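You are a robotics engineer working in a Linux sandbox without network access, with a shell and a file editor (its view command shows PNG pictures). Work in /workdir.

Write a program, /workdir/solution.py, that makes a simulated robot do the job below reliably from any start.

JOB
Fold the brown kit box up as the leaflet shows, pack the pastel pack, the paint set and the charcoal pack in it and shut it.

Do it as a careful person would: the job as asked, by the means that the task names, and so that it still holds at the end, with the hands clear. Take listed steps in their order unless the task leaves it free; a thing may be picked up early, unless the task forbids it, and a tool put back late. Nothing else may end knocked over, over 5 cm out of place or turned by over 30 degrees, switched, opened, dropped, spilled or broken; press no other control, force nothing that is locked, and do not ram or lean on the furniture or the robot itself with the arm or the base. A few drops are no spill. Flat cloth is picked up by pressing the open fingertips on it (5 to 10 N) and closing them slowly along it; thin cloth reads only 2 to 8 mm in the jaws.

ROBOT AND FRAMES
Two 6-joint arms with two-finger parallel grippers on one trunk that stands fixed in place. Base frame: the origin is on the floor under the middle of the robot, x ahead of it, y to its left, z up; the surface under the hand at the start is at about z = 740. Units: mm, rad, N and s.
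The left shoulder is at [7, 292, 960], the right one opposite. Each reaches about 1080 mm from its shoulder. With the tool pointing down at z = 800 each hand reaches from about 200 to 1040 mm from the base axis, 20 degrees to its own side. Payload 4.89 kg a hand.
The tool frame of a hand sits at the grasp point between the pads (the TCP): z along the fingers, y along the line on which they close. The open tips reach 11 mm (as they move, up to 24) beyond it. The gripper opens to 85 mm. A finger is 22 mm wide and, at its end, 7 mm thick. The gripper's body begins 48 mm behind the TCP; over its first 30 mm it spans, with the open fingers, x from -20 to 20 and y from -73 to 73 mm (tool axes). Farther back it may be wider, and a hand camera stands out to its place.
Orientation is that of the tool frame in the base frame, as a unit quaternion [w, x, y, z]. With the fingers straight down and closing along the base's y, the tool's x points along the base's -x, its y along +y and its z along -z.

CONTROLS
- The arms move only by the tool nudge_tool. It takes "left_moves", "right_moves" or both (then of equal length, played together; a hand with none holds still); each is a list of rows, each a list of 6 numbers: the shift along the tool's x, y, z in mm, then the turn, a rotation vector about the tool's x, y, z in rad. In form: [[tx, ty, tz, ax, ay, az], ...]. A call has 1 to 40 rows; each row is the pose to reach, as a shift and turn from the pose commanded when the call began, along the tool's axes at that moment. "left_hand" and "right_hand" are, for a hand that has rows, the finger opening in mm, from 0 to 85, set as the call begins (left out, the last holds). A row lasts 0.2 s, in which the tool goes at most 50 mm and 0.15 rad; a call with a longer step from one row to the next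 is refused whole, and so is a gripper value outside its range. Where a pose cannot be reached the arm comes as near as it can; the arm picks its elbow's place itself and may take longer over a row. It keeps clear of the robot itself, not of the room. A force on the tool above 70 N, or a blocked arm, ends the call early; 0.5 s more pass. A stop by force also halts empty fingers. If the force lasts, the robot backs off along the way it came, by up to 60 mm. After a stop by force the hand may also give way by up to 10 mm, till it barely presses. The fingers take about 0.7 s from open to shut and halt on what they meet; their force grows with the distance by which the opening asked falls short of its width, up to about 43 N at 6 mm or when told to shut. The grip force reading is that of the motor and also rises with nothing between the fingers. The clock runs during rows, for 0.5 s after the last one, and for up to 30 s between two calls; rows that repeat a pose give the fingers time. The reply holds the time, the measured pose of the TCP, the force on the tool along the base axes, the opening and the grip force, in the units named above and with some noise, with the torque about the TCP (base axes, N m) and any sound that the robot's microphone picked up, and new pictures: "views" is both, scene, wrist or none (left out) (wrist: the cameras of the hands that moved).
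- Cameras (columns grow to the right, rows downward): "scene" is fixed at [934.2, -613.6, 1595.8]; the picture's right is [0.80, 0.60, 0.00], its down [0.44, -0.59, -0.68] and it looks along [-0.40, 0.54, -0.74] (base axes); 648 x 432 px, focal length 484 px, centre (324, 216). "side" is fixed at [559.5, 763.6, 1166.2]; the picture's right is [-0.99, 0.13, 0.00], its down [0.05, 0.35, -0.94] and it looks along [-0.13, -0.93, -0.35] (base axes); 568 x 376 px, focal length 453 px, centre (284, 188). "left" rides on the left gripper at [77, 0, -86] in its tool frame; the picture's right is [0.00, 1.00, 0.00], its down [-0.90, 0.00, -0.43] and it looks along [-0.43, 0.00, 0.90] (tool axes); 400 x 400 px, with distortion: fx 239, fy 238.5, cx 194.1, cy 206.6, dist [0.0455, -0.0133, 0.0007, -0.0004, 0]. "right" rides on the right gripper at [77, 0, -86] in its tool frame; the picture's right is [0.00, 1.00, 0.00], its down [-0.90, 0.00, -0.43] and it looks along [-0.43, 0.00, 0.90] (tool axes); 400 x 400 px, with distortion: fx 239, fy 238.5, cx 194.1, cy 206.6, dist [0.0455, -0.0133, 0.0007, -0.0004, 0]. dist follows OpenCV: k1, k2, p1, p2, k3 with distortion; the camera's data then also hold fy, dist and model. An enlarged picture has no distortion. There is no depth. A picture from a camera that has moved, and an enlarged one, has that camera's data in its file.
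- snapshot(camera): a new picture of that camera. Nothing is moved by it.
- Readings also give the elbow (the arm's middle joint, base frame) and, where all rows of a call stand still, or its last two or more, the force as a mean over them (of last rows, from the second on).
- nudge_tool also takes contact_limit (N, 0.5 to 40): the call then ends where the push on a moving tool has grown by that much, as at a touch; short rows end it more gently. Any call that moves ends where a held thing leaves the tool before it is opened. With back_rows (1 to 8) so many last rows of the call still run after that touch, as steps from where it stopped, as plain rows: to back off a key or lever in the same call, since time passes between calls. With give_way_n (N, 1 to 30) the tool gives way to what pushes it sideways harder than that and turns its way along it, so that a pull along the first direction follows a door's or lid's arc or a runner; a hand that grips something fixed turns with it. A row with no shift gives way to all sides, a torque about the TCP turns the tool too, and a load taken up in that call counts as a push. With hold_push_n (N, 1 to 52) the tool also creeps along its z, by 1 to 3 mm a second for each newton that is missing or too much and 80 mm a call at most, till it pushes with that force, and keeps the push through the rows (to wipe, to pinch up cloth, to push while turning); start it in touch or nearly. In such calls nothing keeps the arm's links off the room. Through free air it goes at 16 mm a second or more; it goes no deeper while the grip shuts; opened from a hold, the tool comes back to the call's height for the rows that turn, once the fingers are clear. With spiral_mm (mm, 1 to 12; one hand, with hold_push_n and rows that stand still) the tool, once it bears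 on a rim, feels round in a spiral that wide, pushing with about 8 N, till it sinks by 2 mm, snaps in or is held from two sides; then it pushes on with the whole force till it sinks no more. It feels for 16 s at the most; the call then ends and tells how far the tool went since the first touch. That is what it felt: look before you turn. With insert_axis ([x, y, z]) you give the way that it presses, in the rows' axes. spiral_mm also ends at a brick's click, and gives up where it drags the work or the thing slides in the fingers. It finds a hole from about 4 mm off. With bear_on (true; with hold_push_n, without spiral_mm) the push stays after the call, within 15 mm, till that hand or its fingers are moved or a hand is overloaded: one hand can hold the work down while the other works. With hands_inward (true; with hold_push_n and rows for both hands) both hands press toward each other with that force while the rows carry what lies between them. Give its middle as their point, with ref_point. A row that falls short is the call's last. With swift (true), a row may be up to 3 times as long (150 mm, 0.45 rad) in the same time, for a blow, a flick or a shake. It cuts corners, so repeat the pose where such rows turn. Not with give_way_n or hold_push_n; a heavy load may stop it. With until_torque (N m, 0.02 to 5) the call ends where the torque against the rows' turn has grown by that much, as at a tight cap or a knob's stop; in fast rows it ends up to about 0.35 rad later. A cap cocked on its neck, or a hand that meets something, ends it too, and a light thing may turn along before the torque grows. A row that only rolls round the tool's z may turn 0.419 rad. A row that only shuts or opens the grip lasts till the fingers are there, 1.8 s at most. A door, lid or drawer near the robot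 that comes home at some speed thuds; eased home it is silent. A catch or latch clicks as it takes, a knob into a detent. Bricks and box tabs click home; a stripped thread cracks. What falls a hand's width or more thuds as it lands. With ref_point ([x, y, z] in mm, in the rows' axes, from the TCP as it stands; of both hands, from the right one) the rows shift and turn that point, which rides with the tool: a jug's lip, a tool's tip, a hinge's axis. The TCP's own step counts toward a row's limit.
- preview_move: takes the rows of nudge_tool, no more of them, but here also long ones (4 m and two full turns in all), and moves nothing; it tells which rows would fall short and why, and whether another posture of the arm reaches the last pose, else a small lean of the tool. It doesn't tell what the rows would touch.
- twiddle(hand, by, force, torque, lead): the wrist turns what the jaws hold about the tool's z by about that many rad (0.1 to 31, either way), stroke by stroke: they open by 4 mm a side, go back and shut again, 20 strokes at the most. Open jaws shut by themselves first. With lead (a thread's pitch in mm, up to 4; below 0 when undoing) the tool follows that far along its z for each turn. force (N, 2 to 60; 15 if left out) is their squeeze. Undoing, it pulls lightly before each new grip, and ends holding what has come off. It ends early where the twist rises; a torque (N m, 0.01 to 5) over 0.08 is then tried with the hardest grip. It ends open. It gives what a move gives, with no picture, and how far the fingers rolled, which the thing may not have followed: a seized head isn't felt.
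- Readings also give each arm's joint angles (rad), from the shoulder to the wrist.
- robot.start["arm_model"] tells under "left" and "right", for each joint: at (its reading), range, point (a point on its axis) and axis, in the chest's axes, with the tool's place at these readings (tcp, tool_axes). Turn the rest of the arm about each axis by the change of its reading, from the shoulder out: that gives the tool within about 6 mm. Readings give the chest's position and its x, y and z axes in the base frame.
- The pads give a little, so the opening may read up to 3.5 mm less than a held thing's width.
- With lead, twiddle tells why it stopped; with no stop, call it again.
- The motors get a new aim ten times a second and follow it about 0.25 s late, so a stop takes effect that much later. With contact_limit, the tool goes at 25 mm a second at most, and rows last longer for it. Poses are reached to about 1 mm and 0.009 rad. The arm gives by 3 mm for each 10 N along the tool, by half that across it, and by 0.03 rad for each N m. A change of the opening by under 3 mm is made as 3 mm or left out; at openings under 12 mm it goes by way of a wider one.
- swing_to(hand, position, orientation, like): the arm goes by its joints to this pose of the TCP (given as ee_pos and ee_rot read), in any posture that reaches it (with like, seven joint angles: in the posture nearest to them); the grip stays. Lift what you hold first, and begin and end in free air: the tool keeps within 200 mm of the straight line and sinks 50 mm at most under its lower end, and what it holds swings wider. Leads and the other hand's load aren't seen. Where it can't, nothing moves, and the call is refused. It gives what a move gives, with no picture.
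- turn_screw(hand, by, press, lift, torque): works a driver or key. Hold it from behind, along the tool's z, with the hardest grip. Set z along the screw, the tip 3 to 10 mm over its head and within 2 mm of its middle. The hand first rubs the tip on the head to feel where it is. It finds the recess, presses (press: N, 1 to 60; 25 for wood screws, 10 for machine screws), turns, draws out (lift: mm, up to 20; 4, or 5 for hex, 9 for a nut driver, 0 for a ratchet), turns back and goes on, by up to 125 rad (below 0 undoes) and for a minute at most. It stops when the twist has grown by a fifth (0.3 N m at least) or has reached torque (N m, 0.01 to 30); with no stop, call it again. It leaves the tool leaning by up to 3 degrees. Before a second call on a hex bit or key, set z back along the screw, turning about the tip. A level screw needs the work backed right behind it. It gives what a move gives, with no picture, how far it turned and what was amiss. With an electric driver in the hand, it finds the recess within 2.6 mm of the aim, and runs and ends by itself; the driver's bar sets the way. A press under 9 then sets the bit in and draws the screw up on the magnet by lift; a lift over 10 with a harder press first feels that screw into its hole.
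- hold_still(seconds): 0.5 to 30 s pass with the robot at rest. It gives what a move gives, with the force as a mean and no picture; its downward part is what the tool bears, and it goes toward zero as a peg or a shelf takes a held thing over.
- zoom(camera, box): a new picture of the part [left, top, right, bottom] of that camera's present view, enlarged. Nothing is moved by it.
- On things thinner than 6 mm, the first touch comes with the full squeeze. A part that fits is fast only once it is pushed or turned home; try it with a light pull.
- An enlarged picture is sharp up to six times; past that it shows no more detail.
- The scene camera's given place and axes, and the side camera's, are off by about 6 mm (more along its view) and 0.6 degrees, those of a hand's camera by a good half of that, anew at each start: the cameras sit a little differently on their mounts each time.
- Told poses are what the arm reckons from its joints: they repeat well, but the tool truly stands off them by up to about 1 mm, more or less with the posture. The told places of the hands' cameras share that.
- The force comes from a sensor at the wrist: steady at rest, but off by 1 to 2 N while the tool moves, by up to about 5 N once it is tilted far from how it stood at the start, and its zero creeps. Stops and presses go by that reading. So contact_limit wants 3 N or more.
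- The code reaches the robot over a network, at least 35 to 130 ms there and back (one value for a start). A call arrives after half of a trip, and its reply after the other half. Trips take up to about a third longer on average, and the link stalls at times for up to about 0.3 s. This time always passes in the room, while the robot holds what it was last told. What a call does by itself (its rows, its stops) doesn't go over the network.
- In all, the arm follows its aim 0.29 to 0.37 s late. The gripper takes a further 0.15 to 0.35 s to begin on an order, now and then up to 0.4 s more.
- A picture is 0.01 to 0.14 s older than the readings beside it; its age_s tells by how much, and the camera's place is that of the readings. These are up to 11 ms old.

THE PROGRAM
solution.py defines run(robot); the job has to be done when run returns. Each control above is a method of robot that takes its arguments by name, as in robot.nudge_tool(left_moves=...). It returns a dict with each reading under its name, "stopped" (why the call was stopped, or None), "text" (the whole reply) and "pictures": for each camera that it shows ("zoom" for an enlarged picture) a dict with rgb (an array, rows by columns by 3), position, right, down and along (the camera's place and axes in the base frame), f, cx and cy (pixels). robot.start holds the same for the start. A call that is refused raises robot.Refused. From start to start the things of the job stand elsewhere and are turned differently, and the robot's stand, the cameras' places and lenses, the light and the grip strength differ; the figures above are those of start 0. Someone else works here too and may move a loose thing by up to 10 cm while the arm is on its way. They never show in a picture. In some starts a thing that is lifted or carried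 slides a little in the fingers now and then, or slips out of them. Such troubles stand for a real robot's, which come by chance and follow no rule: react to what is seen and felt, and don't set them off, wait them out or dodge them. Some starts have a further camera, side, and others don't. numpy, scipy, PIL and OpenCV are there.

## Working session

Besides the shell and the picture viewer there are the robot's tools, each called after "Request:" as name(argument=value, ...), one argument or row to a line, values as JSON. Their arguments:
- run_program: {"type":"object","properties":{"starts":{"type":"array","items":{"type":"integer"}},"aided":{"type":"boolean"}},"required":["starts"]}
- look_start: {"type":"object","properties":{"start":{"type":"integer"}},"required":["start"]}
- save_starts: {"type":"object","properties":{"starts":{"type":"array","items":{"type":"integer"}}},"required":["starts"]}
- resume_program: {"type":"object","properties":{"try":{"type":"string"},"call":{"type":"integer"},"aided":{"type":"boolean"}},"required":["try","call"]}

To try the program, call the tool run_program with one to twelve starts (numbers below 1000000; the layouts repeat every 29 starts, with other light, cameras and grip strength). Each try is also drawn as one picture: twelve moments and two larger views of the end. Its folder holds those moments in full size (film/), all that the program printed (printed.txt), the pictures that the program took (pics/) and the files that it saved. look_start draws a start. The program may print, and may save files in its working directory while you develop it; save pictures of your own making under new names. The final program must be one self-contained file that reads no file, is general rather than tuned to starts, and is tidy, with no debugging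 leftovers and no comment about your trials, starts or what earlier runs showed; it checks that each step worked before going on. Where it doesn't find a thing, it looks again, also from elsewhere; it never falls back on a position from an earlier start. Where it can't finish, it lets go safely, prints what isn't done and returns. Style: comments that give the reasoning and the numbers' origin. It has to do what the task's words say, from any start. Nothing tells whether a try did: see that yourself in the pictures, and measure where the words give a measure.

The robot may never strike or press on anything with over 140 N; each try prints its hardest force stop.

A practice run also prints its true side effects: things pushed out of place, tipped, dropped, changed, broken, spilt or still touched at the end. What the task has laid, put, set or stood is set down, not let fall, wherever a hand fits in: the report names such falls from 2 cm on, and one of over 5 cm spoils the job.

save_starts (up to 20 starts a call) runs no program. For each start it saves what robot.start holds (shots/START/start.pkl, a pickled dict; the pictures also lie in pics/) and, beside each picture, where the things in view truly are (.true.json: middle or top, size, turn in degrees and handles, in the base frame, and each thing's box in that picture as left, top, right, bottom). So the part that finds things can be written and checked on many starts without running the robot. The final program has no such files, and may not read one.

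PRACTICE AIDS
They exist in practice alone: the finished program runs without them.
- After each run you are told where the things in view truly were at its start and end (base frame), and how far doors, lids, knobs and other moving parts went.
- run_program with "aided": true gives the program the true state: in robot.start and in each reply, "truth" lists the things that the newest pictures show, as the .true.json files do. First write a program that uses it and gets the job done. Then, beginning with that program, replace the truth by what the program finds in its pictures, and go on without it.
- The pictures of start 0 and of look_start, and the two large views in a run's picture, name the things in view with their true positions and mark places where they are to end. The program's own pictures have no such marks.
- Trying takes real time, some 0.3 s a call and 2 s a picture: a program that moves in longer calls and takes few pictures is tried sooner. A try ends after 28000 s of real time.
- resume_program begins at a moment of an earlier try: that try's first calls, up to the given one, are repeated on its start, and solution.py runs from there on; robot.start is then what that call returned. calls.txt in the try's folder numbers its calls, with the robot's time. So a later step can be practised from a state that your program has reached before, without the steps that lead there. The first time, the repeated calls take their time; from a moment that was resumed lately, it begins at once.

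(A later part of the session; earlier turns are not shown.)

Request:
run_program(
  starts=[49,32,35,36,38,43,46,52,55],
  aided=true,
)

```text
start 49: the program ran to its end; ended at 1063 s after 546 calls; force stops 1, the hardest at 70 N; side effects: none; picture: runs/047_start49/film.png
truly, at the start (base frame, mm): brown kit box middle [368.0, 31.0, 741.0], turned -117.0 degrees; pastel pack middle [330.0, 262.0, 749.0], turned -66.0 degrees; brown kit box inside top [369.0, 31.0, 742.0], turned -117.0 degrees; paint set middle [306.0, -250.0, 748.0], turned 94.0 degrees; charcoal pack middle [445.0, -254.0, 748.0], turned -41.0 degrees; brown kit box right lid wing middle [485.0, -142.0, 741.0], turned to 0.0 degrees (shut 90.0, open 0.0); brown kit box lid flap middle [603.0, -86.0, 741.0], turned to -0.0 degrees (shut 90.0, open 0.0); brown kit box left lid wing middle [577.0, 41.0, 741.0], turned to 0.0 degrees (shut 90.0, open 0.0); leaflet middle [806.0, -60.0, 873.0], turned -82.0 degrees; brown kit box left back ear middle [500.0, 91.0, 741.0], turned to 0.0 degrees (shut 90.0, open 0.0); brown kit box lid middle [528.0, -49.0, 741.0], turned to -0.0 degrees (shut 90.0, open 0.0); brown kit box left side middle [419.0, 132.0, 741.0], turned to -0.0 degrees (shut 90.0, open 0.0); brown kit box right back ear middle [399.0, -110.0, 741.0], turned to 0.0 degrees (shut 90.0, open 0.0); brown kit box back wall middle [450.0, -10.0, 741.0], turned to -0.0 degrees (shut 90.0, open 0.0); brown kit box left front ear middle [337.0, 173.0, 741.0], turned to -0.0 degrees (shut 90.0, open 0.0)
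truly, at the end (base frame, mm): brown kit box middle [342.0, 54.0, 741.0], turned -115.0 degrees; pastel pack middle [365.0, 93.0, 751.0], turned -25.0 degrees; brown kit box inside top [343.0, 53.0, 742.0], turned -115.0 degrees; paint set middle [328.0, 13.0, 750.0], turned -26.0 degrees; charcoal pack middle [347.0, 52.0, 750.0], turned 155.0 degrees; brown kit box left side middle [378.0, 132.0, 768.0], turned to 89.3 degrees (shut 90.0, open 0.0); brown kit box right back ear middle [374.0, -25.0, 768.0], turned to 89.5 degrees (shut 90.0, open 0.0); brown kit box left lid wing middle [378.0, 126.0, 774.0], turned to 96.1 degrees (shut 90.0, open 0.0); brown kit box right lid wing middle [310.0, -20.0, 774.0], turned to 96.5 degrees (shut 90.0, open 0.0); brown kit box left front ear middle [309.0, 132.0, 768.0], turned to 89.6 degrees (shut 90.0, open 0.0); brown kit box right side middle [305.0, -24.0, 768.0], turned to 89.3 degrees (shut 90.0, open 0.0); brown kit box back wall middle [401.0, 26.0, 768.0], turned to 87.8 degrees (shut 90.0, open 0.0); brown kit box left back ear middle [423.0, 80.0, 768.0], turned to 89.5 degrees (shut 90.0, open 0.0); brown kit box wall top middle [285.0, 80.0, 794.0], turned to 86.8 degrees (shut 90.0, open 0.0); brown kit box lid middle [347.0, 51.0, 794.0], turned to 92.5 degrees (shut 90.0, open 0.0); brown kit box lid flap middle [290.0, 78.0, 771.0], turned to 86.1 degrees (shut 90.0, open 0.0)
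truly, parts that move: brown kit box right lid wing turns from 90 (shut) to 0 (open) degrees: 0 at the start, 0 to 164.5 on the way, 96.5 at the end; brown kit box lid flap turns from 90 (shut) to 0 (open) degrees: -0 at the start, -0 to 113 on the way, 86.1 at the end; brown kit box left lid wing turns from 90 (shut) to 0 (open) degrees: 0 at the start, 0 to 163.9 on the way, 96.1 at the end; brown kit box left back ear turns from 90 (shut) to 0 (open) degrees: 0 at the start, -10.8 to 146.1 on the way, 89.5 at the end; brown kit box lid turns from 90 (shut) to 0 (open) degrees: -0 at the start, -0 to 92.5 on the way, 92.5 at the end; brown kit box left side turns from 90 (shut) to 0 (open) degrees: -0 at the start, -0 to 143 on the way, 89.3 at the end; brown kit box right back ear turns from 90 (shut) to 0 (open) degrees: 0 at the start, -9.5 to 145.6 on the way, 89.5 at the end; brown kit box back wall turns from 90 (shut) to 0 (open) degrees: -0 at the start, -0.4 to 90.5 on the way, 87.8 at the end
locking the front wall: the left arm was stopped
done 545 1060.1

start 32: the program ran to its end; ended at 1170 s after 626 calls; force stops 0; side effects: none; picture: runs/047_start32/film.png
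truly, at the start (base frame, mm): brown kit box middle [423.0, 3.0, 741.0], turned -59.0 degrees; pastel pack middle [391.0, 242.0, 749.0], turned 38.0 degrees; brown kit box inside top [424.0, 3.0, 742.0], turned -59.0 degrees; paint set middle [381.0, -342.0, 748.0], turned -18.0 degrees; charcoal pack middle [496.0, -312.0, 748.0], turned -30.0 degrees; brown kit box lid flap middle [647.0, 138.0, 741.0], turned to -0.0 degrees (shut 90.0, open 0.0); brown kit box lid middle [576.0, 95.0, 741.0], turned to -0.0 degrees (shut 90.0, open 0.0); brown kit box left lid wing middle [526.0, 184.0, 741.0], turned to 0.0 degrees (shut 90.0, open 0.0); brown kit box right lid wing middle [631.0, 9.0, 741.0], turned to 0.0 degrees (shut 90.0, open 0.0); brown kit box back wall middle [501.0, 50.0, 741.0], turned to -0.0 degrees (shut 90.0, open 0.0); brown kit box left back ear middle [442.0, 146.0, 741.0], turned to 0.0 degrees (shut 90.0, open 0.0); brown kit box right back ear middle [558.0, -47.0, 741.0], turned to 0.0 degrees (shut 90.0, open 0.0); brown kit box left side middle [365.0, 99.0, 741.0], turned to -0.0 degrees (shut 90.0, open 0.0); leaflet middle [859.0, -99.0, 873.0], turned -81.0 degrees; brown kit box right side middle [481.0, -94.0, 741.0], turned to -0.0 degrees (shut 90.0, open 0.0)
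truly, at the end (base frame, mm): brown kit box middle [400.0, -21.0, 741.0], turned -59.0 degrees; pastel pack middle [378.0, 20.0, 751.0], turned -149.0 degrees; brown kit box inside top [401.0, -20.0, 742.0], turned -59.0 degrees; paint set middle [426.0, -57.0, 750.0], turned 32.0 degrees; charcoal pack middle [402.0, -17.0, 750.0], turned -149.0 degrees; brown kit box left back ear middle [423.0, 61.0, 768.0], turned to 89.5 degrees (shut 90.0, open 0.0); brown kit box right front ear middle [376.0, -102.0, 768.0], turned to 89.6 degrees (shut 90.0, open 0.0); brown kit box right side middle [444.0, -95.0, 768.0], turned to 89.3 degrees (shut 90.0, open 0.0); brown kit box right lid wing middle [443.0, -88.0, 774.0], turned to 97.5 degrees (shut 90.0, open 0.0); brown kit box left lid wing middle [360.0, 49.0, 774.0], turned to 95.5 degrees (shut 90.0, open 0.0); brown kit box left side middle [355.0, 53.0, 768.0], turned to 89.3 degrees (shut 90.0, open 0.0); brown kit box wall top middle [346.0, -53.0, 794.0], turned to 84.4 degrees (shut 90.0, open 0.0); brown kit box back wall middle [456.0, 13.0, 768.0], turned to 87.8 degrees (shut 90.0, open 0.0); brown kit box lid flap middle [351.0, -50.0, 771.0], turned to 86.3 degrees (shut 90.0, open 0.0); brown kit box front wall middle [344.0, -54.0, 768.0], turned to 89.5 degrees (shut 90.0, open 0.0); brown kit box inner wall middle [348.0, -52.0, 768.0], turned to 96.1 degrees (shut 90.0, open 0.0)
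truly, parts that move: brown kit box lid flap turns from 90 (shut) to 0 (open) degrees: -0 at the start, -0 to 113.8 on the way, 86.3 at the end; brown kit box lid turns from 90 (shut) to 0 (open) degrees: -0 at the start, -0 to 92.4 on the way, 92.3 at the end; brown kit box left lid wing turns from 90 (shut) to 0 (open) degrees: 0 at the start, 0 to 162.5 on the way, 95.5 at the end; brown kit box right lid wing turns from 90 (shut) to 0 (open) degrees: 0 at the start, 0 to 165.5 on the way, 97.5 at the end; brown kit box back wall turns from 90 (shut) to 0 (open) degrees: -0 at the start, -0.7 to 90.5 on the way, 87.8 at the end; brown kit box left back ear turns from 90 (shut) to 0 (open) degrees: 0 at the start, -9.4 to 145.5 on the way, 89.5 at the end; brown kit box right back ear turns from 90 (shut) to 0 (open) degrees: 0 at the start, -11.2 to 144.9 on the way, 89.5 at the end; brown kit box left side turns from 90 (shut) to 0 (open) degrees: -0 at the start, -0 to 142.3 on the way, 89.3 at the end
packing the pastel pack: the pastel pack slipped out of the fingers
done 625 1166.8

start 35: the program ran to its end; ended at 1089 s after 578 calls; force stops 0; side effects: none; picture: runs/047_start35/film.png
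truly, at the start (base frame, mm): brown kit box middle [417.0, 70.0, 741.0], turned -96.0 degrees; pastel pack middle [406.0, 333.0, 749.0], turned 134.0 degrees; brown kit box inside top [418.0, 70.0, 742.0], turned -96.0 degrees; paint set middle [343.0, -225.0, 748.0], turned 163.0 degrees; charcoal pack middle [486.0, -187.0, 748.0], turned -43.0 degrees; brown kit box left back ear middle [518.0, 173.0, 741.0], turned to 0.0 degrees (shut 90.0, open 0.0); brown kit box left lid wing middle [608.0, 155.0, 741.0], turned to 0.0 degrees (shut 90.0, open 0.0); brown kit box left side middle [428.0, 183.0, 741.0], turned to -0.0 degrees (shut 90.0, open 0.0); brown kit box back wall middle [508.0, 62.0, 741.0], turned to -0.0 degrees (shut 90.0, open 0.0); brown kit box lid middle [595.0, 53.0, 741.0], turned to -0.0 degrees (shut 90.0, open 0.0); brown kit box right lid wing middle [588.0, -49.0, 741.0], turned to 0.0 degrees (shut 90.0, open 0.0); brown kit box left front ear middle [337.0, 191.0, 741.0], turned to -0.0 degrees (shut 90.0, open 0.0); brown kit box lid flap middle [678.0, 45.0, 741.0], turned to -0.0 degrees (shut 90.0, open 0.0); brown kit box right back ear middle [496.0, -50.0, 741.0], turned to 0.0 degrees (shut 90.0, open 0.0); brown kit box front wall middle [326.0, 79.0, 741.0], turned to -0.0 degrees (shut 90.0, open 0.0); brown kit box right side middle [406.0, -42.0, 741.0], turned to -0.0 degrees (shut 90.0, open 0.0)
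truly, at the end (base frame, mm): brown kit box middle [384.0, 76.0, 741.0], turned -95.0 degrees; pastel pack middle [390.0, 122.0, 751.0], turned 174.0 degrees; brown kit box inside top [386.0, 76.0, 742.0], turned -95.0 degrees; paint set middle [385.0, 32.0, 750.0], turned 176.0 degrees; charcoal pack middle [388.0, 78.0, 750.0], turned 176.0 degrees; brown kit box left lid wing middle [394.0, 156.0, 774.0], turned to 97.0 degrees (shut 90.0, open 0.0); brown kit box left side middle [392.0, 162.0, 768.0], turned to 89.3 degrees (shut 90.0, open 0.0); brown kit box right lid wing middle [380.0, -4.0, 774.0], turned to 95.7 degrees (shut 90.0, open 0.0); brown kit box right side middle [377.0, -10.0, 768.0], turned to 89.3 degrees (shut 90.0, open 0.0); brown kit box right back ear middle [442.0, 13.0, 768.0], turned to 89.5 degrees (shut 90.0, open 0.0); brown kit box left back ear middle [452.0, 129.0, 768.0], turned to 89.5 degrees (shut 90.0, open 0.0); brown kit box left front ear middle [327.0, 139.0, 768.0], turned to 89.6 degrees (shut 90.0, open 0.0); brown kit box right front ear middle [317.0, 25.0, 768.0], turned to 89.6 degrees (shut 90.0, open 0.0); brown kit box lid middle [390.0, 76.0, 794.0], turned to 92.4 degrees (shut 90.0, open 0.0); brown kit box wall top middle [322.0, 82.0, 794.0], turned to 85.7 degrees (shut 90.0, open 0.0); brown kit box back wall middle [450.0, 71.0, 768.0], turned to 87.8 degrees (shut 90.0, open 0.0)
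truly, parts that move: brown kit box left back ear turns from 90 (shut) to 0 (open) degrees: 0 at the start, -10.7 to 145.9 on the way, 89.5 at the end; brown kit box left lid wing turns from 90 (shut) to 0 (open) degrees: 0 at the start, 0 to 165.1 on the way, 97 at the end; brown kit box left side turns from 90 (shut) to 0 (open) degrees: -0 at the start, -0 to 143 on the way, 89.3 at the end; brown kit box back wall turns from 90 (shut) to 0 (open) degrees: -0 at the start, -0.1 to 87.8 on the way, 87.8 at the end; brown kit box lid turns from 90 (shut) to 0 (open) degrees: -0 at the start, -0 to 92.4 on the way, 92.4 at the end; brown kit box right lid wing turns from 90 (shut) to 0 (open) degrees: 0 at the start, 0 to 162.8 on the way, 95.7 at the end; brown kit box left front ear turns from 90 (shut) to 0 (open) degrees: -0 at the start, -10.8 to 146.4 on the way, 89.6 at the end; brown kit box lid flap turns from 90 (shut) to 0 (open) degrees: -0 at the start, -0 to 111.7 on the way, 86.2 at the end
done 577 1086.3

start 36: the program ran to its end; ended at 1025 s after 519 calls; force stops 0; side effects: none; picture: runs/047_start36/film.png
truly, at the start (base frame, mm): brown kit box middle [423.0, -63.0, 741.0], turned -82.0 degrees; pastel pack middle [395.0, 268.0, 749.0], turned 74.0 degrees; brown kit box inside top [424.0, -63.0, 742.0], turned -82.0 degrees; paint set middle [402.0, -282.0, 748.0], turned 29.0 degrees; charcoal pack middle [514.0, -307.0, 748.0], turned -107.0 degrees; brown kit box left lid wing middle [589.0, 63.0, 741.0], turned to 0.0 degrees (shut 90.0, open 0.0); brown kit box left back ear middle [497.0, 60.0, 741.0], turned to 0.0 degrees (shut 90.0, open 0.0); brown kit box lid middle [600.0, -39.0, 741.0], turned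 to 0.0 degrees (shut 90.0, open 0.0); brown kit box left side middle [408.0, 48.0, 741.0], turned to -0.0 degrees (shut 90.0, open 0.0); brown kit box back wall middle [514.0, -51.0, 741.0], turned to -0.0 degrees (shut 90.0, open 0.0); brown kit box lid flap middle [683.0, -27.0, 741.0], turned to -0.0 degrees (shut 90.0, open 0.0); brown kit box left front ear middle [317.0, 35.0, 741.0], turned to -0.0 degrees (shut 90.0, open 0.0); brown kit box right lid wing middle [618.0, -140.0, 741.0], turned to 0.0 degrees (shut 90.0, open 0.0); brown kit box right back ear middle [528.0, -162.0, 741.0], turned to 0.0 degrees (shut 90.0, open 0.0); brown kit box front wall middle [333.0, -76.0, 741.0], turned to -0.0 degrees (shut 90.0, open 0.0); leaflet middle [855.0, -75.0, 873.0], turned -83.0 degrees
truly, at the end (base frame, mm): brown kit box middle [388.0, -72.0, 741.0], turned -82.0 degrees; pastel pack middle [384.0, -26.0, 751.0], turned -172.0 degrees; brown kit box inside top [389.0, -71.0, 742.0], turned -82.0 degrees; paint set middle [397.0, -115.0, 750.0], turned 8.0 degrees; charcoal pack middle [391.0, -70.0, 750.0], turned -172.0 degrees; brown kit box right lid wing middle [402.0, -151.0, 774.0], turned to 96.8 degrees (shut 90.0, open 0.0); brown kit box right side middle [400.0, -157.0, 768.0], turned to 89.3 degrees (shut 90.0, open 0.0); brown kit box left lid wing middle [379.0, 8.0, 774.0], turned to 96.9 degrees (shut 90.0, open 0.0); brown kit box left side middle [376.0, 14.0, 768.0], turned to 89.3 degrees (shut 90.0, open 0.0); brown kit box left back ear middle [442.0, -5.0, 768.0], turned to 89.5 degrees (shut 90.0, open 0.0); brown kit box right front ear middle [334.0, -137.0, 768.0], turned to 89.6 degrees (shut 90.0, open 0.0); brown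 kit box right back ear middle [458.0, -120.0, 768.0], turned to 89.5 degrees (shut 90.0, open 0.0); brown kit box left front ear middle [318.0, -24.0, 768.0], turned to 89.6 degrees (shut 90.0, open 0.0); brown kit box lid middle [394.0, -71.0, 794.0], turned to 92.4 degrees (shut 90.0, open 0.0); brown kit box wall top middle [326.0, -80.0, 794.0], turned to 84.1 degrees (shut 90.0, open 0.0); brown kit box back wall middle [453.0, -62.0, 768.0], turned to 87.8 degrees (shut 90.0, open 0.0)
truly, parts that move: brown kit box left lid wing turns from 90 (shut) to 0 (open) degrees: 0 at the start, 0 to 164.7 on the way, 96.9 at the end; brown kit box left back ear turns from 90 (shut) to 0 (open) degrees: 0 at the start, -12.7 to 146.5 on the way, 89.5 at the end; brown kit box lid turns from 90 (shut) to 0 (open) degrees: 0 at the start, -0.2 to 92.4 on the way, 92.4 at the end; brown kit box left side turns from 90 (shut) to 0 (open) degrees: -0 at the start, -0 to 144 on the way, 89.3 at the end; brown kit box back wall turns from 90 (shut) to 0 (open) degrees: -0 at the start, -1.2 to 90.5 on the way, 87.8 at the end; brown kit box lid flap turns from 90 (shut) to 0 (open) degrees: -0 at the start, -0 to 114 on the way, 86.2 at the end; brown kit box left front ear turns from 90 (shut) to 0 (open) degrees: -0 at the start, -12.8 to 145.8 on the way, 89.6 at the end; brown kit box right lid wing turns from 90 (shut) to 0 (open) degrees: 0 at the start, 0 to 164.7 on the way, 96.8 at the end
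done 518 1021.6

start 38: the program ran to its end; ended at 1053 s after 521 calls; force stops 0; side effects: none; picture: runs/047_start38/film.png
truly, at the start (base frame, mm): brown kit box middle [388.0, 44.0, 741.0], turned -100.0 degrees; pastel pack middle [330.0, 255.0, 749.0], turned -49.0 degrees; brown kit box inside top [389.0, 44.0, 742.0], turned -100.0 degrees; paint set middle [360.0, -229.0, 748.0], turned -100.0 degrees; charcoal pack middle [426.0, -314.0, 748.0], turned -175.0 degrees; brown kit box left lid wing middle [585.0, 113.0, 741.0], turned to 0.0 degrees (shut 90.0, open 0.0); brown kit box left back ear middle [497.0, 139.0, 741.0], turned to 0.0 degrees (shut 90.0, open 0.0); leaflet middle [794.0, -97.0, 873.0], turned -107.0 degrees; brown kit box lid middle [564.0, 13.0, 741.0], turned to 0.0 degrees (shut 90.0, open 0.0); brown kit box lid flap middle [646.0, -2.0, 741.0], turned to -0.0 degrees (shut 90.0, open 0.0); brown kit box back wall middle [477.0, 28.0, 741.0], turned to -0.0 degrees (shut 90.0, open 0.0); brown kit box left side middle [408.0, 155.0, 741.0], turned to -0.0 degrees (shut 90.0, open 0.0); brown kit box right lid wing middle [549.0, -89.0, 741.0], turned to 0.0 degrees (shut 90.0, open 0.0); brown kit box right back ear middle [457.0, -82.0, 741.0], turned to 0.0 degrees (shut 90.0, open 0.0); brown kit box left front ear middle [317.0, 171.0, 741.0], turned to -0.0 degrees (shut 90.0, open 0.0); brown kit box right side middle [368.0, -67.0, 741.0], turned to -0.0 degrees (shut 90.0, open 0.0)
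truly, at the end (base frame, mm): brown kit box middle [351.0, 50.0, 741.0], turned -100.0 degrees; pastel pack middle [359.0, 95.0, 751.0], turned -9.0 degrees; brown kit box inside top [353.0, 50.0, 742.0], turned -100.0 degrees; paint set middle [345.0, 6.0, 750.0], turned 171.0 degrees; charcoal pack middle [354.0, 51.0, 750.0], turned 170.0 degrees; brown kit box left lid wing middle [367.0, 129.0, 774.0], turned to 96.4 degrees (shut 90.0, open 0.0); brown kit box left side middle [366.0, 135.0, 768.0], turned to 89.3 degrees (shut 90.0, open 0.0); brown kit box right lid wing middle [340.0, -29.0, 774.0], turned to 95.9 degrees (shut 90.0, open 0.0); brown kit box right side middle [337.0, -35.0, 768.0], turned to 89.3 degrees (shut 90.0, open 0.0); brown kit box right back ear middle [403.0, -17.0, 768.0], turned to 89.5 degrees (shut 90.0, open 0.0); brown kit box left back ear middle [423.0, 97.0, 768.0], turned to 89.5 degrees (shut 90.0, open 0.0); brown kit box left front ear middle [299.0, 117.0, 768.0], turned to 89.6 degrees (shut 90.0, open 0.0); brown kit box lid middle [357.0, 49.0, 794.0], turned to 92.4 degrees (shut 90.0, open 0.0); brown kit box back wall middle [416.0, 39.0, 768.0], turned to 87.8 degrees (shut 90.0, open 0.0); brown kit box right front ear middle [280.0, 4.0, 768.0], turned to 89.6 degrees (shut 90.0, open 0.0); brown kit box wall top middle [290.0, 61.0, 794.0], turned to 85.4 degrees (shut 90.0, open 0.0)
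truly, parts that move: brown kit box left lid wing turns from 90 (shut) to 0 (open) degrees: 0 at the start, 0 to 163.7 on the way, 96.4 at the end; brown kit box left back ear turns from 90 (shut) to 0 (open) degrees: 0 at the start, -14.9 to 146.2 on the way, 89.5 at the end; brown kit box lid turns from 90 (shut) to 0 (open) degrees: 0 at the start, 0 to 92.4 on the way, 92.4 at the end; brown kit box lid flap turns from 90 (shut) to 0 (open) degrees: -0 at the start, -0 to 115.9 on the way, 86.2 at the end; brown kit box back wall turns from 90 (shut) to 0 (open) degrees: -0 at the start, -0.1 to 90.5 on the way, 87.8 at the end; brown kit box left side turns from 90 (shut) to 0 (open) degrees: -0 at the start, -0 to 145.1 on the way, 89.3 at the end; brown kit box right lid wing turns from 90 (shut) to 0 (open) degrees: 0 at the start, 0 to 163 on the way, 95.9 at the end; brown kit box right back ear turns from 90 (shut) to 0 (open) degrees: 0 at the start, -9.6 to 148.1 on the way, 89.5 at the end
done 520 1049.9

start 43: the program ran to its end; ended at 1146 s after 591 calls; force stops 0; side effects: none; picture: runs/047_start43/film.png
truly, at the start (base frame, mm): brown kit box middle [424.0, -23.0, 741.0], turned -74.0 degrees; pastel pack middle [400.0, 184.0, 749.0], turned 81.0 degrees; brown kit box inside top [425.0, -23.0, 742.0], turned -74.0 degrees; paint set middle [354.0, -336.0, 748.0], turned -18.0 degrees; charcoal pack middle [469.0, -315.0, 748.0], turned -17.0 degrees; brown kit box lid middle [596.0, 25.0, 741.0], turned to -0.0 degrees (shut 90.0, open 0.0); brown kit box back wall middle [512.0, 2.0, 741.0], turned to -0.0 degrees (shut 90.0, open 0.0); brown kit box left lid wing middle [572.0, 125.0, 741.0], turned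 to 0.0 degrees (shut 90.0, open 0.0); brown kit box left back ear middle [481.0, 110.0, 741.0], turned to 0.0 degrees (shut 90.0, open 0.0); brown kit box lid flap middle [677.0, 48.0, 741.0], turned to -0.0 degrees (shut 90.0, open 0.0); brown kit box right lid wing middle [627.0, -73.0, 741.0], turned to 0.0 degrees (shut 90.0, open 0.0); brown kit box right back ear middle [542.0, -107.0, 741.0], turned to 0.0 degrees (shut 90.0, open 0.0); brown kit box left side middle [394.0, 85.0, 741.0], turned to -0.0 degrees (shut 90.0, open 0.0); brown kit box right side middle [455.0, -131.0, 741.0], turned to -0.0 degrees (shut 90.0, open 0.0); leaflet middle [854.0, -19.0, 873.0], turned -98.0 degrees; brown kit box front wall middle [336.0, -48.0, 741.0], turned to -0.0 degrees (shut 90.0, open 0.0)
truly, at the end (base frame, mm): brown kit box middle [395.0, -32.0, 741.0], turned -75.0 degrees; pastel pack middle [385.0, 11.0, 751.0], turned -165.0 degrees; brown kit box inside top [396.0, -32.0, 742.0], turned -75.0 degrees; paint set middle [410.0, -74.0, 750.0], turned 16.0 degrees; charcoal pack middle [398.0, -29.0, 750.0], turned -165.0 degrees; brown kit box right side middle [417.0, -116.0, 768.0], turned to 89.3 degrees (shut 90.0, open 0.0); brown kit box right lid wing middle [418.0, -109.0, 774.0], turned to 96.0 degrees (shut 90.0, open 0.0); brown kit box left lid wing middle [377.0, 46.0, 774.0], turned to 96.7 degrees (shut 90.0, open 0.0); brown kit box left side middle [373.0, 51.0, 768.0], turned to 89.3 degrees (shut 90.0, open 0.0); brown kit box left back ear middle [440.0, 40.0, 768.0], turned to 89.5 degrees (shut 90.0, open 0.0); brown kit box right front ear middle [349.0, -103.0, 768.0], turned to 89.6 degrees (shut 90.0, open 0.0); brown kit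 box right back ear middle [470.0, -72.0, 768.0], turned to 89.5 degrees (shut 90.0, open 0.0); brown kit box wall top middle [335.0, -48.0, 794.0], turned to 87.7 degrees (shut 90.0, open 0.0); brown kit box lid middle [400.0, -31.0, 794.0], turned to 92.5 degrees (shut 90.0, open 0.0); brown kit box left front ear middle [320.0, 7.0, 768.0], turned to 89.6 degrees (shut 90.0, open 0.0); brown kit box back wall middle [458.0, -15.0, 768.0], turned to 87.8 degrees (shut 90.0, open 0.0)
truly, parts that move: brown kit box lid turns from 90 (shut) to 0 (open) degrees: -0 at the start, -0 to 92.5 on the way, 92.5 at the end; brown kit box back wall turns from 90 (shut) to 0 (open) degrees: -0 at the start, -0.6 to 90.5 on the way, 87.8 at the end; brown kit box left lid wing turns from 90 (shut) to 0 (open) degrees: 0 at the start, 0 to 164.9 on the way, 96.7 at the end; brown kit box left back ear turns from 90 (shut) to 0 (open) degrees: 0 at the start, -10.3 to 145.9 on the way, 89.5 at the end; brown kit box lid flap turns from 90 (shut) to 0 (open) degrees: -0 at the start, -0 to 113.1 on the way, 86.1 at the end; brown kit box right lid wing turns from 90 (shut) to 0 (open) degrees: 0 at the start, 0 to 164.6 on the way, 96 at the end; brown kit box right back ear turns from 90 (shut) to 0 (open) degrees: 0 at the start, -12.3 to 144.3 on the way, 89.5 at the end; brown kit box left side turns from 90 (shut) to 0 (open) degrees: -0 at the start, -0 to 142.8 on the way, 89.3 at the end
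folding the left side: a pack had to be moved aside
done 590 1142.7

start 46: the program ran to its end; ended at 1271 s after 676 calls; force stops 0; side effects: none; picture: runs/047_start46/film.png
truly, at the start (base frame, mm): brown kit box middle [379.0, -51.0, 741.0], turned -75.0 degrees; pastel pack middle [361.0, 246.0, 749.0], turned 103.0 degrees; brown kit box inside top [381.0, -51.0, 742.0], turned -75.0 degrees; paint set middle [345.0, -354.0, 748.0], turned -110.0 degrees; charcoal pack middle [457.0, -333.0, 748.0], turned 94.0 degrees; brown kit box left lid wing middle [529.0, 95.0, 741.0], turned to 0.0 degrees (shut 90.0, open 0.0); brown kit box lid flap middle [633.0, 16.0, 741.0], turned to -0.0 degrees (shut 90.0, open 0.0); brown kit box lid middle [552.0, -5.0, 741.0], turned to -0.0 degrees (shut 90.0, open 0.0); brown kit box left back ear middle [438.0, 80.0, 741.0], turned to 0.0 degrees (shut 90.0, open 0.0); leaflet middle [800.0, 8.0, 873.0], turned -93.0 degrees; brown kit box back wall middle [468.0, -28.0, 741.0], turned to -0.0 degrees (shut 90.0, open 0.0); brown kit box right lid wing middle [582.0, -103.0, 741.0], turned to 0.0 degrees (shut 90.0, open 0.0); brown kit box left side middle [350.0, 57.0, 741.0], turned to -0.0 degrees (shut 90.0, open 0.0); brown kit box right back ear middle [496.0, -136.0, 741.0], turned to 0.0 degrees (shut 90.0, open 0.0); brown kit box left front ear middle [262.0, 33.0, 741.0], turned to -0.0 degrees (shut 90.0, open 0.0); brown kit box right side middle [409.0, -160.0, 741.0], turned to -0.0 degrees (shut 90.0, open 0.0)
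truly, at the end (base frame, mm): brown kit box middle [347.0, -63.0, 741.0], turned -75.0 degrees; pastel pack middle [337.0, -17.0, 751.0], turned -165.0 degrees; brown kit box inside top [348.0, -63.0, 742.0], turned -75.0 degrees; paint set middle [361.0, -103.0, 750.0], turned -165.0 degrees; charcoal pack middle [348.0, -59.0, 750.0], turned 14.0 degrees; brown kit box right side middle [369.0, -147.0, 768.0], turned to 89.3 degrees (shut 90.0, open 0.0); brown kit box right lid wing middle [369.0, -140.0, 774.0], turned to 96.6 degrees (shut 90.0, open 0.0); brown kit box left back ear middle [392.0, 9.0, 768.0], turned to 89.5 degrees (shut 90.0, open 0.0); brown kit box left lid wing middle [328.0, 15.0, 774.0], turned to 96.4 degrees (shut 90.0, open 0.0); brown kit box left side middle [325.0, 20.0, 768.0], turned to 89.3 degrees (shut 90.0, open 0.0); brown kit box right front ear middle [301.0, -134.0, 768.0], turned to 89.6 degrees (shut 90.0, open 0.0); brown kit box right back ear middle [422.0, -103.0, 768.0], turned to 89.5 degrees (shut 90.0, open 0.0); brown kit box back wall middle [410.0, -46.0, 768.0], turned to 87.8 degrees (shut 90.0, open 0.0); brown kit box lid middle [352.0, -62.0, 794.0], turned to 92.4 degrees (shut 90.0, open 0.0); brown kit box wall top middle [286.0, -79.0, 794.0], turned to 86.7 degrees (shut 90.0, open 0.0); brown kit box left front ear middle [272.0, -24.0, 768.0], turned to 89.6 degrees (shut 90.0, open 0.0)
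truly, parts that move: brown kit box left lid wing turns from 90 (shut) to 0 (open) degrees: 0 at the start, 0 to 164.2 on the way, 96.4 at the end; brown kit box lid flap turns from 90 (shut) to 0 (open) degrees: -0 at the start, -0 to 113.4 on the way, 86.2 at the end; brown kit box lid turns from 90 (shut) to 0 (open) degrees: -0 at the start, -0 to 92.5 on the way, 92.4 at the end; brown kit box left back ear turns from 90 (shut) to 0 (open) degrees: 0 at the start, -8.4 to 147.8 on the way, 89.5 at the end; brown kit box back wall turns from 90 (shut) to 0 (open) degrees: -0 at the start, -0.4 to 90.5 on the way, 87.8 at the end; brown kit box right lid wing turns from 90 (shut) to 0 (open) degrees: 0 at the start, 0 to 164.5 on the way, 96.6 at the end; brown kit box left side turns from 90 (shut) to 0 (open) degrees: -0 at the start, -0 to 141.9 on the way, 89.3 at the end; brown kit box right back ear turns from 90 (shut) to 0 (open) degrees: 0 at the start, -11.3 to 144.4 on the way, 89.5 at the end
packing the paint set: the paint set slipped out of the fingers
done 675 1268.0

start 52: the program ran to its end; ended at 1151 s after 582 calls; force stops 0; side effects: none; picture: runs/047_start52/film.png
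truly, at the start (base frame, mm): brown kit box middle [448.0, -79.0, 741.0], turned -123.0 degrees; pastel pack middle [462.0, 175.0, 749.0], turned 95.0 degrees; brown kit box inside top [449.0, -79.0, 742.0], turned -123.0 degrees; paint set middle [437.0, -340.0, 748.0], turned -78.0 degrees; charcoal pack middle [522.0, -308.0, 749.0], turned 98.0 degrees; brown kit box left side middle [510.0, 15.0, 741.0], turned to -0.0 degrees (shut 90.0, open 0.0); brown kit box left front ear middle [433.0, 65.0, 741.0], turned to 0.0 degrees (shut 90.0, open 0.0); brown kit box left back ear middle [585.0, -35.0, 741.0], turned to -0.0 degrees (shut 90.0, open 0.0); brown kit box front wall middle [372.0, -29.0, 741.0], turned to 0.0 degrees (shut 90.0, open 0.0); brown kit box wall top middle [348.0, -13.0, 741.0], turned to 0.0 degrees (shut 90.0, open 0.0); brown kit box left lid wing middle [656.0, -93.0, 741.0], turned to 0.0 degrees (shut 90.0, open 0.0); brown kit box back wall middle [524.0, -129.0, 741.0], turned to -0.0 degrees (shut 90.0, open 0.0); brown kit box inner wall middle [324.0, 3.0, 741.0], turned to -0.0 degrees (shut 90.0, open 0.0); brown kit box right lid wing middle [544.0, -265.0, 741.0], turned to -0.0 degrees (shut 90.0, open 0.0); folded shirt middle [453.0, -845.0, 771.0], turned -89.0 degrees; brown kit box lid middle [597.0, -177.0, 741.0], turned to -0.0 degrees (shut 90.0, open 0.0)
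truly, at the end (base frame, mm): brown kit box middle [423.0, -53.0, 741.0], turned -123.0 degrees; pastel pack middle [448.0, -16.0, 751.0], turned 147.0 degrees; brown kit box inside top [424.0, -54.0, 742.0], turned -123.0 degrees; paint set middle [402.0, -90.0, 750.0], turned 146.0 degrees; charcoal pack middle [426.0, -52.0, 750.0], turned 147.0 degrees; brown kit box right back ear middle [443.0, -136.0, 768.0], turned to 89.5 degrees (shut 90.0, open 0.0); brown kit box left front ear middle [402.0, 29.0, 768.0], turned to 89.6 degrees (shut 90.0, open 0.0); brown kit box right lid wing middle [381.0, -122.0, 774.0], turned to 96.0 degrees (shut 90.0, open 0.0); brown kit box left side middle [470.0, 19.0, 768.0], turned to 89.3 degrees (shut 90.0, open 0.0); brown kit box left lid wing middle [469.0, 13.0, 774.0], turned to 95.8 degrees (shut 90.0, open 0.0); brown kit box right side middle [376.0, -125.0, 768.0], turned to 89.3 degrees (shut 90.0, open 0.0); brown kit box wall top middle [370.0, -19.0, 794.0], turned to 87.3 degrees (shut 90.0, open 0.0); brown kit box back wall middle [478.0, -89.0, 768.0], turned to 87.8 degrees (shut 90.0, open 0.0); brown kit box front wall middle [369.0, -18.0, 768.0], turned to 89.5 degrees (shut 90.0, open 0.0); brown kit box lid flap middle [375.0, -22.0, 771.0], turned to 86.1 degrees (shut 90.0, open 0.0); brown kit box inner wall middle [372.0, -20.0, 768.0], turned to 93.2 degrees (shut 90.0, open 0.0)
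truly, parts that move: brown kit box left side turns from 90 (shut) to 0 (open) degrees: -0 at the start, -0 to 142.4 on the way, 89.3 at the end; brown kit box left front ear turns from 90 (shut) to 0 (open) degrees: 0 at the start, -9.5 to 146 on the way, 89.6 at the end; brown kit box left back ear turns from 90 (shut) to 0 (open) degrees: -0 at the start, -9.5 to 145.8 on the way, 89.5 at the end; brown kit box front wall turns from 90 (shut) to 0 (open) degrees: 0 at the start, 0 to 90.5 on the way, 89.5 at the end; brown kit box wall top turns from 90 (shut) to 0 (open) degrees: 0 at the start, 0 to 91.3 on the way, 87.3 at the end; brown kit box left lid wing turns from 90 (shut) to 0 (open) degrees: 0 at the start, 0 to 162.9 on the way, 95.8 at the end; brown kit box back wall turns from 90 (shut) to 0 (open) degrees: -0 at the start, -0.4 to 90.5 on the way, 87.8 at the end; brown kit box inner wall turns from 90 (shut) to 0 (open) degrees: -0 at the start, -0 to 156 on the way, 93.2 at the end
folding the left side: the charcoal pack slipped out of the fingers
done 581 1148.9

start 55: the program ran to its end; ended at 1054 s after 536 calls; force stops 0; side effects: none; picture: runs/047_start55/film.png
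truly, at the start (base frame, mm): brown kit box middle [463.0, 7.0, 741.0], turned -108.0 degrees; pastel pack middle [462.0, 289.0, 749.0], turned -84.0 degrees; brown kit box inside top [464.0, 6.0, 742.0], turned -108.0 degrees; paint set middle [422.0, -255.0, 748.0], turned -96.0 degrees; charcoal pack middle [552.0, -294.0, 748.0], turned -2.0 degrees; brown kit box left back ear middle [584.0, 85.0, 741.0], turned to 0.0 degrees (shut 90.0, open 0.0); brown kit box left lid wing middle [668.0, 47.0, 741.0], turned to 0.0 degrees (shut 90.0, open 0.0); brown kit box right lid wing middle [605.0, -147.0, 741.0], turned to 0.0 degrees (shut 90.0, open 0.0); brown kit box left side middle [498.0, 114.0, 741.0], turned to -0.0 degrees (shut 90.0, open 0.0); brown kit box right back ear middle [514.0, -128.0, 741.0], turned to 0.0 degrees (shut 90.0, open 0.0); brown kit box back wall middle [550.0, -22.0, 741.0], turned to -0.0 degrees (shut 90.0, open 0.0); brown kit box lid middle [633.0, -49.0, 741.0], turned to -0.0 degrees (shut 90.0, open 0.0); brown kit box left front ear middle [411.0, 142.0, 741.0], turned to -0.0 degrees (shut 90.0, open 0.0); leaflet middle [896.0, -19.0, 873.0], turned -95.0 degrees; brown kit box lid flap middle [712.0, -75.0, 741.0], turned to -0.0 degrees (shut 90.0, open 0.0); brown kit box right side middle [428.0, -100.0, 741.0], turned to -0.0 degrees (shut 90.0, open 0.0)
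truly, at the end (base frame, mm): brown kit box middle [436.0, 20.0, 741.0], turned -107.0 degrees; pastel pack middle [449.0, 62.0, 751.0], turned -17.0 degrees; brown kit box inside top [437.0, 20.0, 742.0], turned -107.0 degrees; paint set middle [426.0, -23.0, 750.0], turned 164.0 degrees; charcoal pack middle [438.0, 19.0, 750.0], turned -16.0 degrees; brown kit box left side middle [461.0, 103.0, 768.0], turned to 89.3 degrees (shut 90.0, open 0.0); brown kit box left lid wing middle [461.0, 97.0, 774.0], turned to 96.4 degrees (shut 90.0, open 0.0); brown kit box right lid wing middle [415.0, -58.0, 774.0], turned to 95.5 degrees (shut 90.0, open 0.0); brown kit box right side middle [412.0, -63.0, 768.0], turned to 89.3 degrees (shut 90.0, open 0.0); brown kit box left front ear middle [393.0, 93.0, 768.0], turned to 89.6 degrees (shut 90.0, open 0.0); brown kit box right back ear middle [480.0, -53.0, 768.0], turned to 89.5 degrees (shut 90.0, open 0.0); brown kit box wall top middle [376.0, 38.0, 794.0], turned to 84.7 degrees (shut 90.0, open 0.0); brown kit box left back ear middle [513.0, 58.0, 768.0], turned to 89.5 degrees (shut 90.0, open 0.0); brown kit box right front ear middle [360.0, -17.0, 768.0], turned to 89.6 degrees (shut 90.0, open 0.0); brown kit box lid middle [441.0, 19.0, 794.0], turned to 92.4 degrees (shut 90.0, open 0.0); brown kit box lid flap middle [382.0, 36.0, 771.0], turned to 86.2 degrees (shut 90.0, open 0.0)
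truly, parts that move: brown kit box left back ear turns from 90 (shut) to 0 (open) degrees: 0 at the start, -13.4 to 144.6 on the way, 89.5 at the end; brown kit box left lid wing turns from 90 (shut) to 0 (open) degrees: 0 at the start, 0 to 163.9 on the way, 96.4 at the end; brown kit box right lid wing turns from 90 (shut) to 0 (open) degrees: 0 at the start, 0 to 162.9 on the way, 95.5 at the end; brown kit box left side turns from 90 (shut) to 0 (open) degrees: -0 at the start, -0 to 144.3 on the way, 89.3 at the end; brown kit box right back ear turns from 90 (shut) to 0 (open) degrees: 0 at the start, -8 to 145.3 on the way, 89.5 at the end; brown kit box back wall turns from 90 (shut) to 0 (open) degrees: -0 at the start, -1.2 to 90.5 on the way, 87.8 at the end; brown kit box lid turns from 90 (shut) to 0 (open) degrees: -0 at the start, -0.1 to 92.4 on the way, 92.4 at the end; brown kit box left front ear turns from 90 (shut) to 0 (open) degrees: -0 at the start, -13.5 to 145 on the way, 89.6 at the end
done 535 1051.1
```

```bash
cd /workdir && ls && wc -l src/*.py && cat src/a_head.py
```

```text
arms.py
be.py
c1.py
c2.py
cg.py
guard.pkl
ib.py
kin.py
lg.sh
lib0.py
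lib1.py
lib2.py
lib3.py
lib4.py
lk.py
mk.py
mk.sh
mock.py
mont.py
ortho.py
pe.py
pics
pk.py
pre.py
pv.py
reach.py
runs
shots
solution.py
src
src_044
start0
sv.py
t.py
t1.py
t2.py
t3.py
t4.py
t5.py
t6.py
t7.py
t8.py
te.py
te2.py
v
vt.py
x1.py
x2.py
x3.py
zs.sh
  186 src/a_head.py
  248 src/b_vision.py
  138 src/c_arm.py
  905 src/d_job.py
   19 src/e_run.py
  115 src/z_dev.py
 1611 total
"""Fold the brown kit box, pack the three packs in it and shut it.

The box is a model of hinged panels, fitted to the hand cameras' pictures after every step.
A panel is folded by one closed fingertip that follows its arc while the other hand holds the
card down. Card springs back, so each crease is taken well past its goal, then measured, and
corrected if need be.

Lengths are mm, angles degrees, forces N. The box frame has its origin on the table under the
middle of the box's floor, u toward the lid, v to the left of that, z up.
"""
import copy

import cv2
import numpy as np
from scipy.optimize import least_squares
from scipy.spatial.distance import cdist
from scipy.spatial.transform import Rotation

TABLE = 740.0
UP = np.array([0.0, 0.0, 1.0])
HANDS = ("left", "right")
SIGN = {"left": 1, "right": -1}
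OTHER = {"left": "right", "right": "left"}


class Setback(Exception):
    """A move did not go as planned: lift the hands, look again and try anew."""


class Unfinished(Exception):
    """The job cannot be taken any further."""


def sin(a):
    return np.sin(np.radians(a))


def cos(a):
    return np.cos(np.radians(a))


def heading(a):
    """The level unit vector at angle a from the first axis."""
    return np.array([cos(a), sin(a), 0.0])


def rising(a):
    """The unit vector that rises at angle a from the first axis."""
    return np.array([cos(a), 0.0, sin(a)])


def turn(axis, a):
    """The rotation matrix about a unit axis."""
    x, y, z = axis
    k = np.array([[0, -z, y], [z, 0, -x], [-y, x, 0]])
    return np.eye(3) + sin(a) * k + (1 - cos(a)) * k @ k


def wrap(a, period=360.0):
    return (a + period / 2) % period - period / 2


def unit(vectors):
    return vectors / np.maximum(np.linalg.norm(vectors, axis=-1, keepdims=True), 1e-9)


def ramp(x, zero, one):
    return np.clip((x - zero) / (one - zero), 0, 1)


# ------------------------------------------------------------------------------ the things

# The kit's die cut, measured on a rectified picture of the flat blank.
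CARD = 1.6                                  # thickness; the creases lie at half of it
SIDE_V, SIDE_LEN = 86.0, 53.3               # a side's crease, and its height
EAR_U = 62.4                                # the ears' creases on the sides
FRONT_U, BACK_U, WALL = -64.7, 64.6, 53.0   # front and back wall: creases and height
TOP_U, INNER_U, INNER_END = -117.7, -122.4, -174.5
LID_U, LID_LEN = BACK_U + WALL, 122.0
FLAP_U, FLAP_LEN = LID_U + LID_LEN, 46.0
WING_V, WING_LEN = 82.6, 45.9
RIM = WALL + CARD                           # top of the folded walls


def mirrored(half):
    return half + [(u, -v) for u, v in reversed(half)]


def box_panels():
    """name: (parent, a point of its crease, the heading in which it leaves it, outline)."""
    panels = {
        "floor": (None, None, None, mirrored([(FRONT_U, SIDE_V), (BACK_U, SIDE_V)])),
        "front": ("floor", (FRONT_U, 0), 180, mirrored([(TOP_U, SIDE_V), (FRONT_U, SIDE_V)])),
        "top": ("front", (TOP_U, 0), 180, mirrored([(INNER_U, 84), (TOP_U, 84)])),
        # The outline takes in a third of the 2 mm tabs, their share of that edge.
        "inner": ("top", (INNER_U, 0), 180, mirrored([(INNER_END - 0.7, 81), (INNER_U, 84)])),
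        "back": ("floor", (BACK_U, 0), 0, mirrored([(BACK_U, SIDE_V), (LID_U, SIDE_V)])),
        "lid": ("back", (LID_U, 0), 0, mirrored([(LID_U, WING_V), (FLAP_U, WING_V)])),
        "flap": ("lid", (FLAP_U, 0), 0, mirrored([(FLAP_U, 78.5), (FLAP_U + FLAP_LEN, 66.5)])),
    }
    rim, wing = SIDE_V + SIDE_LEN, WING_V + WING_LEN
    for hand, s in SIGN.items():
        def on_side(outline):
            return [(u, s * v) for u, v in outline]
        panels[f"{hand} side"] = ("floor", (0, s * SIDE_V), 90 * s, on_side(
            [(-EAR_U, SIDE_V), (-EAR_U, rim), (EAR_U, rim), (EAR_U, SIDE_V)]))
        for end, e, tip in (("front", -1, -122.5), ("back", 1, 120.5)):
            panels[f"{hand} {end} ear"] = (f"{hand} side", (e * EAR_U, 0), 90 - 90 * e, on_side(
                [(e * EAR_U, 87.5), (e * EAR_U, 137.7), (tip - 20 * e, 137.7), (tip, 128), (tip, 87.5)]))
        panels[f"{hand} wing"] = ("lid", (0, s * WING_V), 90 * s, on_side(
            [(123, WING_V), (126.5, 95), (139, 109), (155, 120), (172.5, wing), (217, wing), (235, WING_V)]))
    return panels


class Thing:
    """Flat convex panels on hinges. state holds x, y, yaw and the angle of each hinge."""

    SPACING = 5.0       # between the points by which its edges are traced

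    def __init__(self, name, panels, level, thickness):
        self.name, self.panels, self.level, self.thickness = name, panels, level, thickness
        self.state = dict.fromkeys(["x", "y", "yaw"] + list(panels)[1:], 0.0)
        most = max(len(p[3]) for p in panels.values())
        corners, samples = [], []
        for i, (*_, outline) in enumerate(panels.values()):
            ring = np.array([(u, v, 0.0) for u, v in outline])
            corners.append(ring[np.minimum(np.arange(most), len(ring) - 1)])
            for a, b in zip(ring, np.roll(ring, -1, 0)):
                length = np.linalg.norm(b - a)
                along = (b - a) / length
                out = np.cross(along, UP)
                out *= np.sign(out @ (a - ring.mean(0)))
                n = int(length / self.SPACING)
                samples += [np.r_[i, a + (b - a) * (k + 0.5) / n, along, out] for k in range(n)]
        samples = np.array(samples)
        self.corners = np.array(corners)
        self.owner = samples[:, 0].astype(int)
        self.points, self.along, self.out = np.split(samples[:, 1:], 3, axis=1)

    def __getitem__(self, key):
        return self.state[key]

    def frames(self, state):
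        """Rotation and shift from the flat layout to the base frame, for each panel."""
        found = {}
        for name, (parent, crease, leaves, _) in self.panels.items():
            if parent is None:
                found[name] = turn(UP, state["yaw"]), np.array([state["x"], state["y"], TABLE + self.level])
            else:
                rot, shift = found[parent]
                bent, pivot = rot @ turn(heading(leaves - 90), state[name]), np.array([*crease, 0.0])
                found[name] = bent, shift + rot @ pivot - bent @ pivot
        return tuple(map(np.array, zip(*found.values())))

    def outlines(self, state=None):
        rot, shift = self.frames(state or self.state)
        return np.einsum("fij,fkj->fki", rot, self.corners) + shift[:, None]

    def to_base(self, points):
        return np.asarray(points, float) @ turn(UP, self["yaw"]).T + [self["x"], self["y"], TABLE]

    def to_own(self, points):
        return (np.asarray(points, float) - [self["x"], self["y"], TABLE]) @ turn(UP, self["yaw"])


class Pack(Thing):
    """A top with four sides that hang from it."""

    def __init__(self, name, length, width, height):
        a, b, h = length / 2, width / 2, height
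        panels = {"top": (None, None, None, mirrored([(-a, b), (a, b)]))}
        for s in (1, -1):
            panels[f"end {s}"] = ("top", (s * a, 0), 90 - 90 * s, mirrored([(s * a, b), (s * (a + h), b)]))
            panels[f"side {s}"] = ("top", (0, s * b), 90 * s,
                                   [(-a, s * b), (-a, s * (b + h)), (a, s * (b + h)), (a, s * b)])
        # It lies on the table or on the card: half way between the two is within 1 mm of either.
        super().__init__(name, panels, height + CARD / 2, 0.0)
        self.state.update(dict.fromkeys(list(panels)[1:], -90.0))
        self.length, self.width, self.height = length, width, height

    def face(self):
        """A grid of points on its top."""
        return self.to_base([[(a * self.length, b * self.width, self.level) for a in (-0.4, -0.2, 0, 0.2, 0.4)]
                             for b in (-0.3, 0, 0.3)])
```

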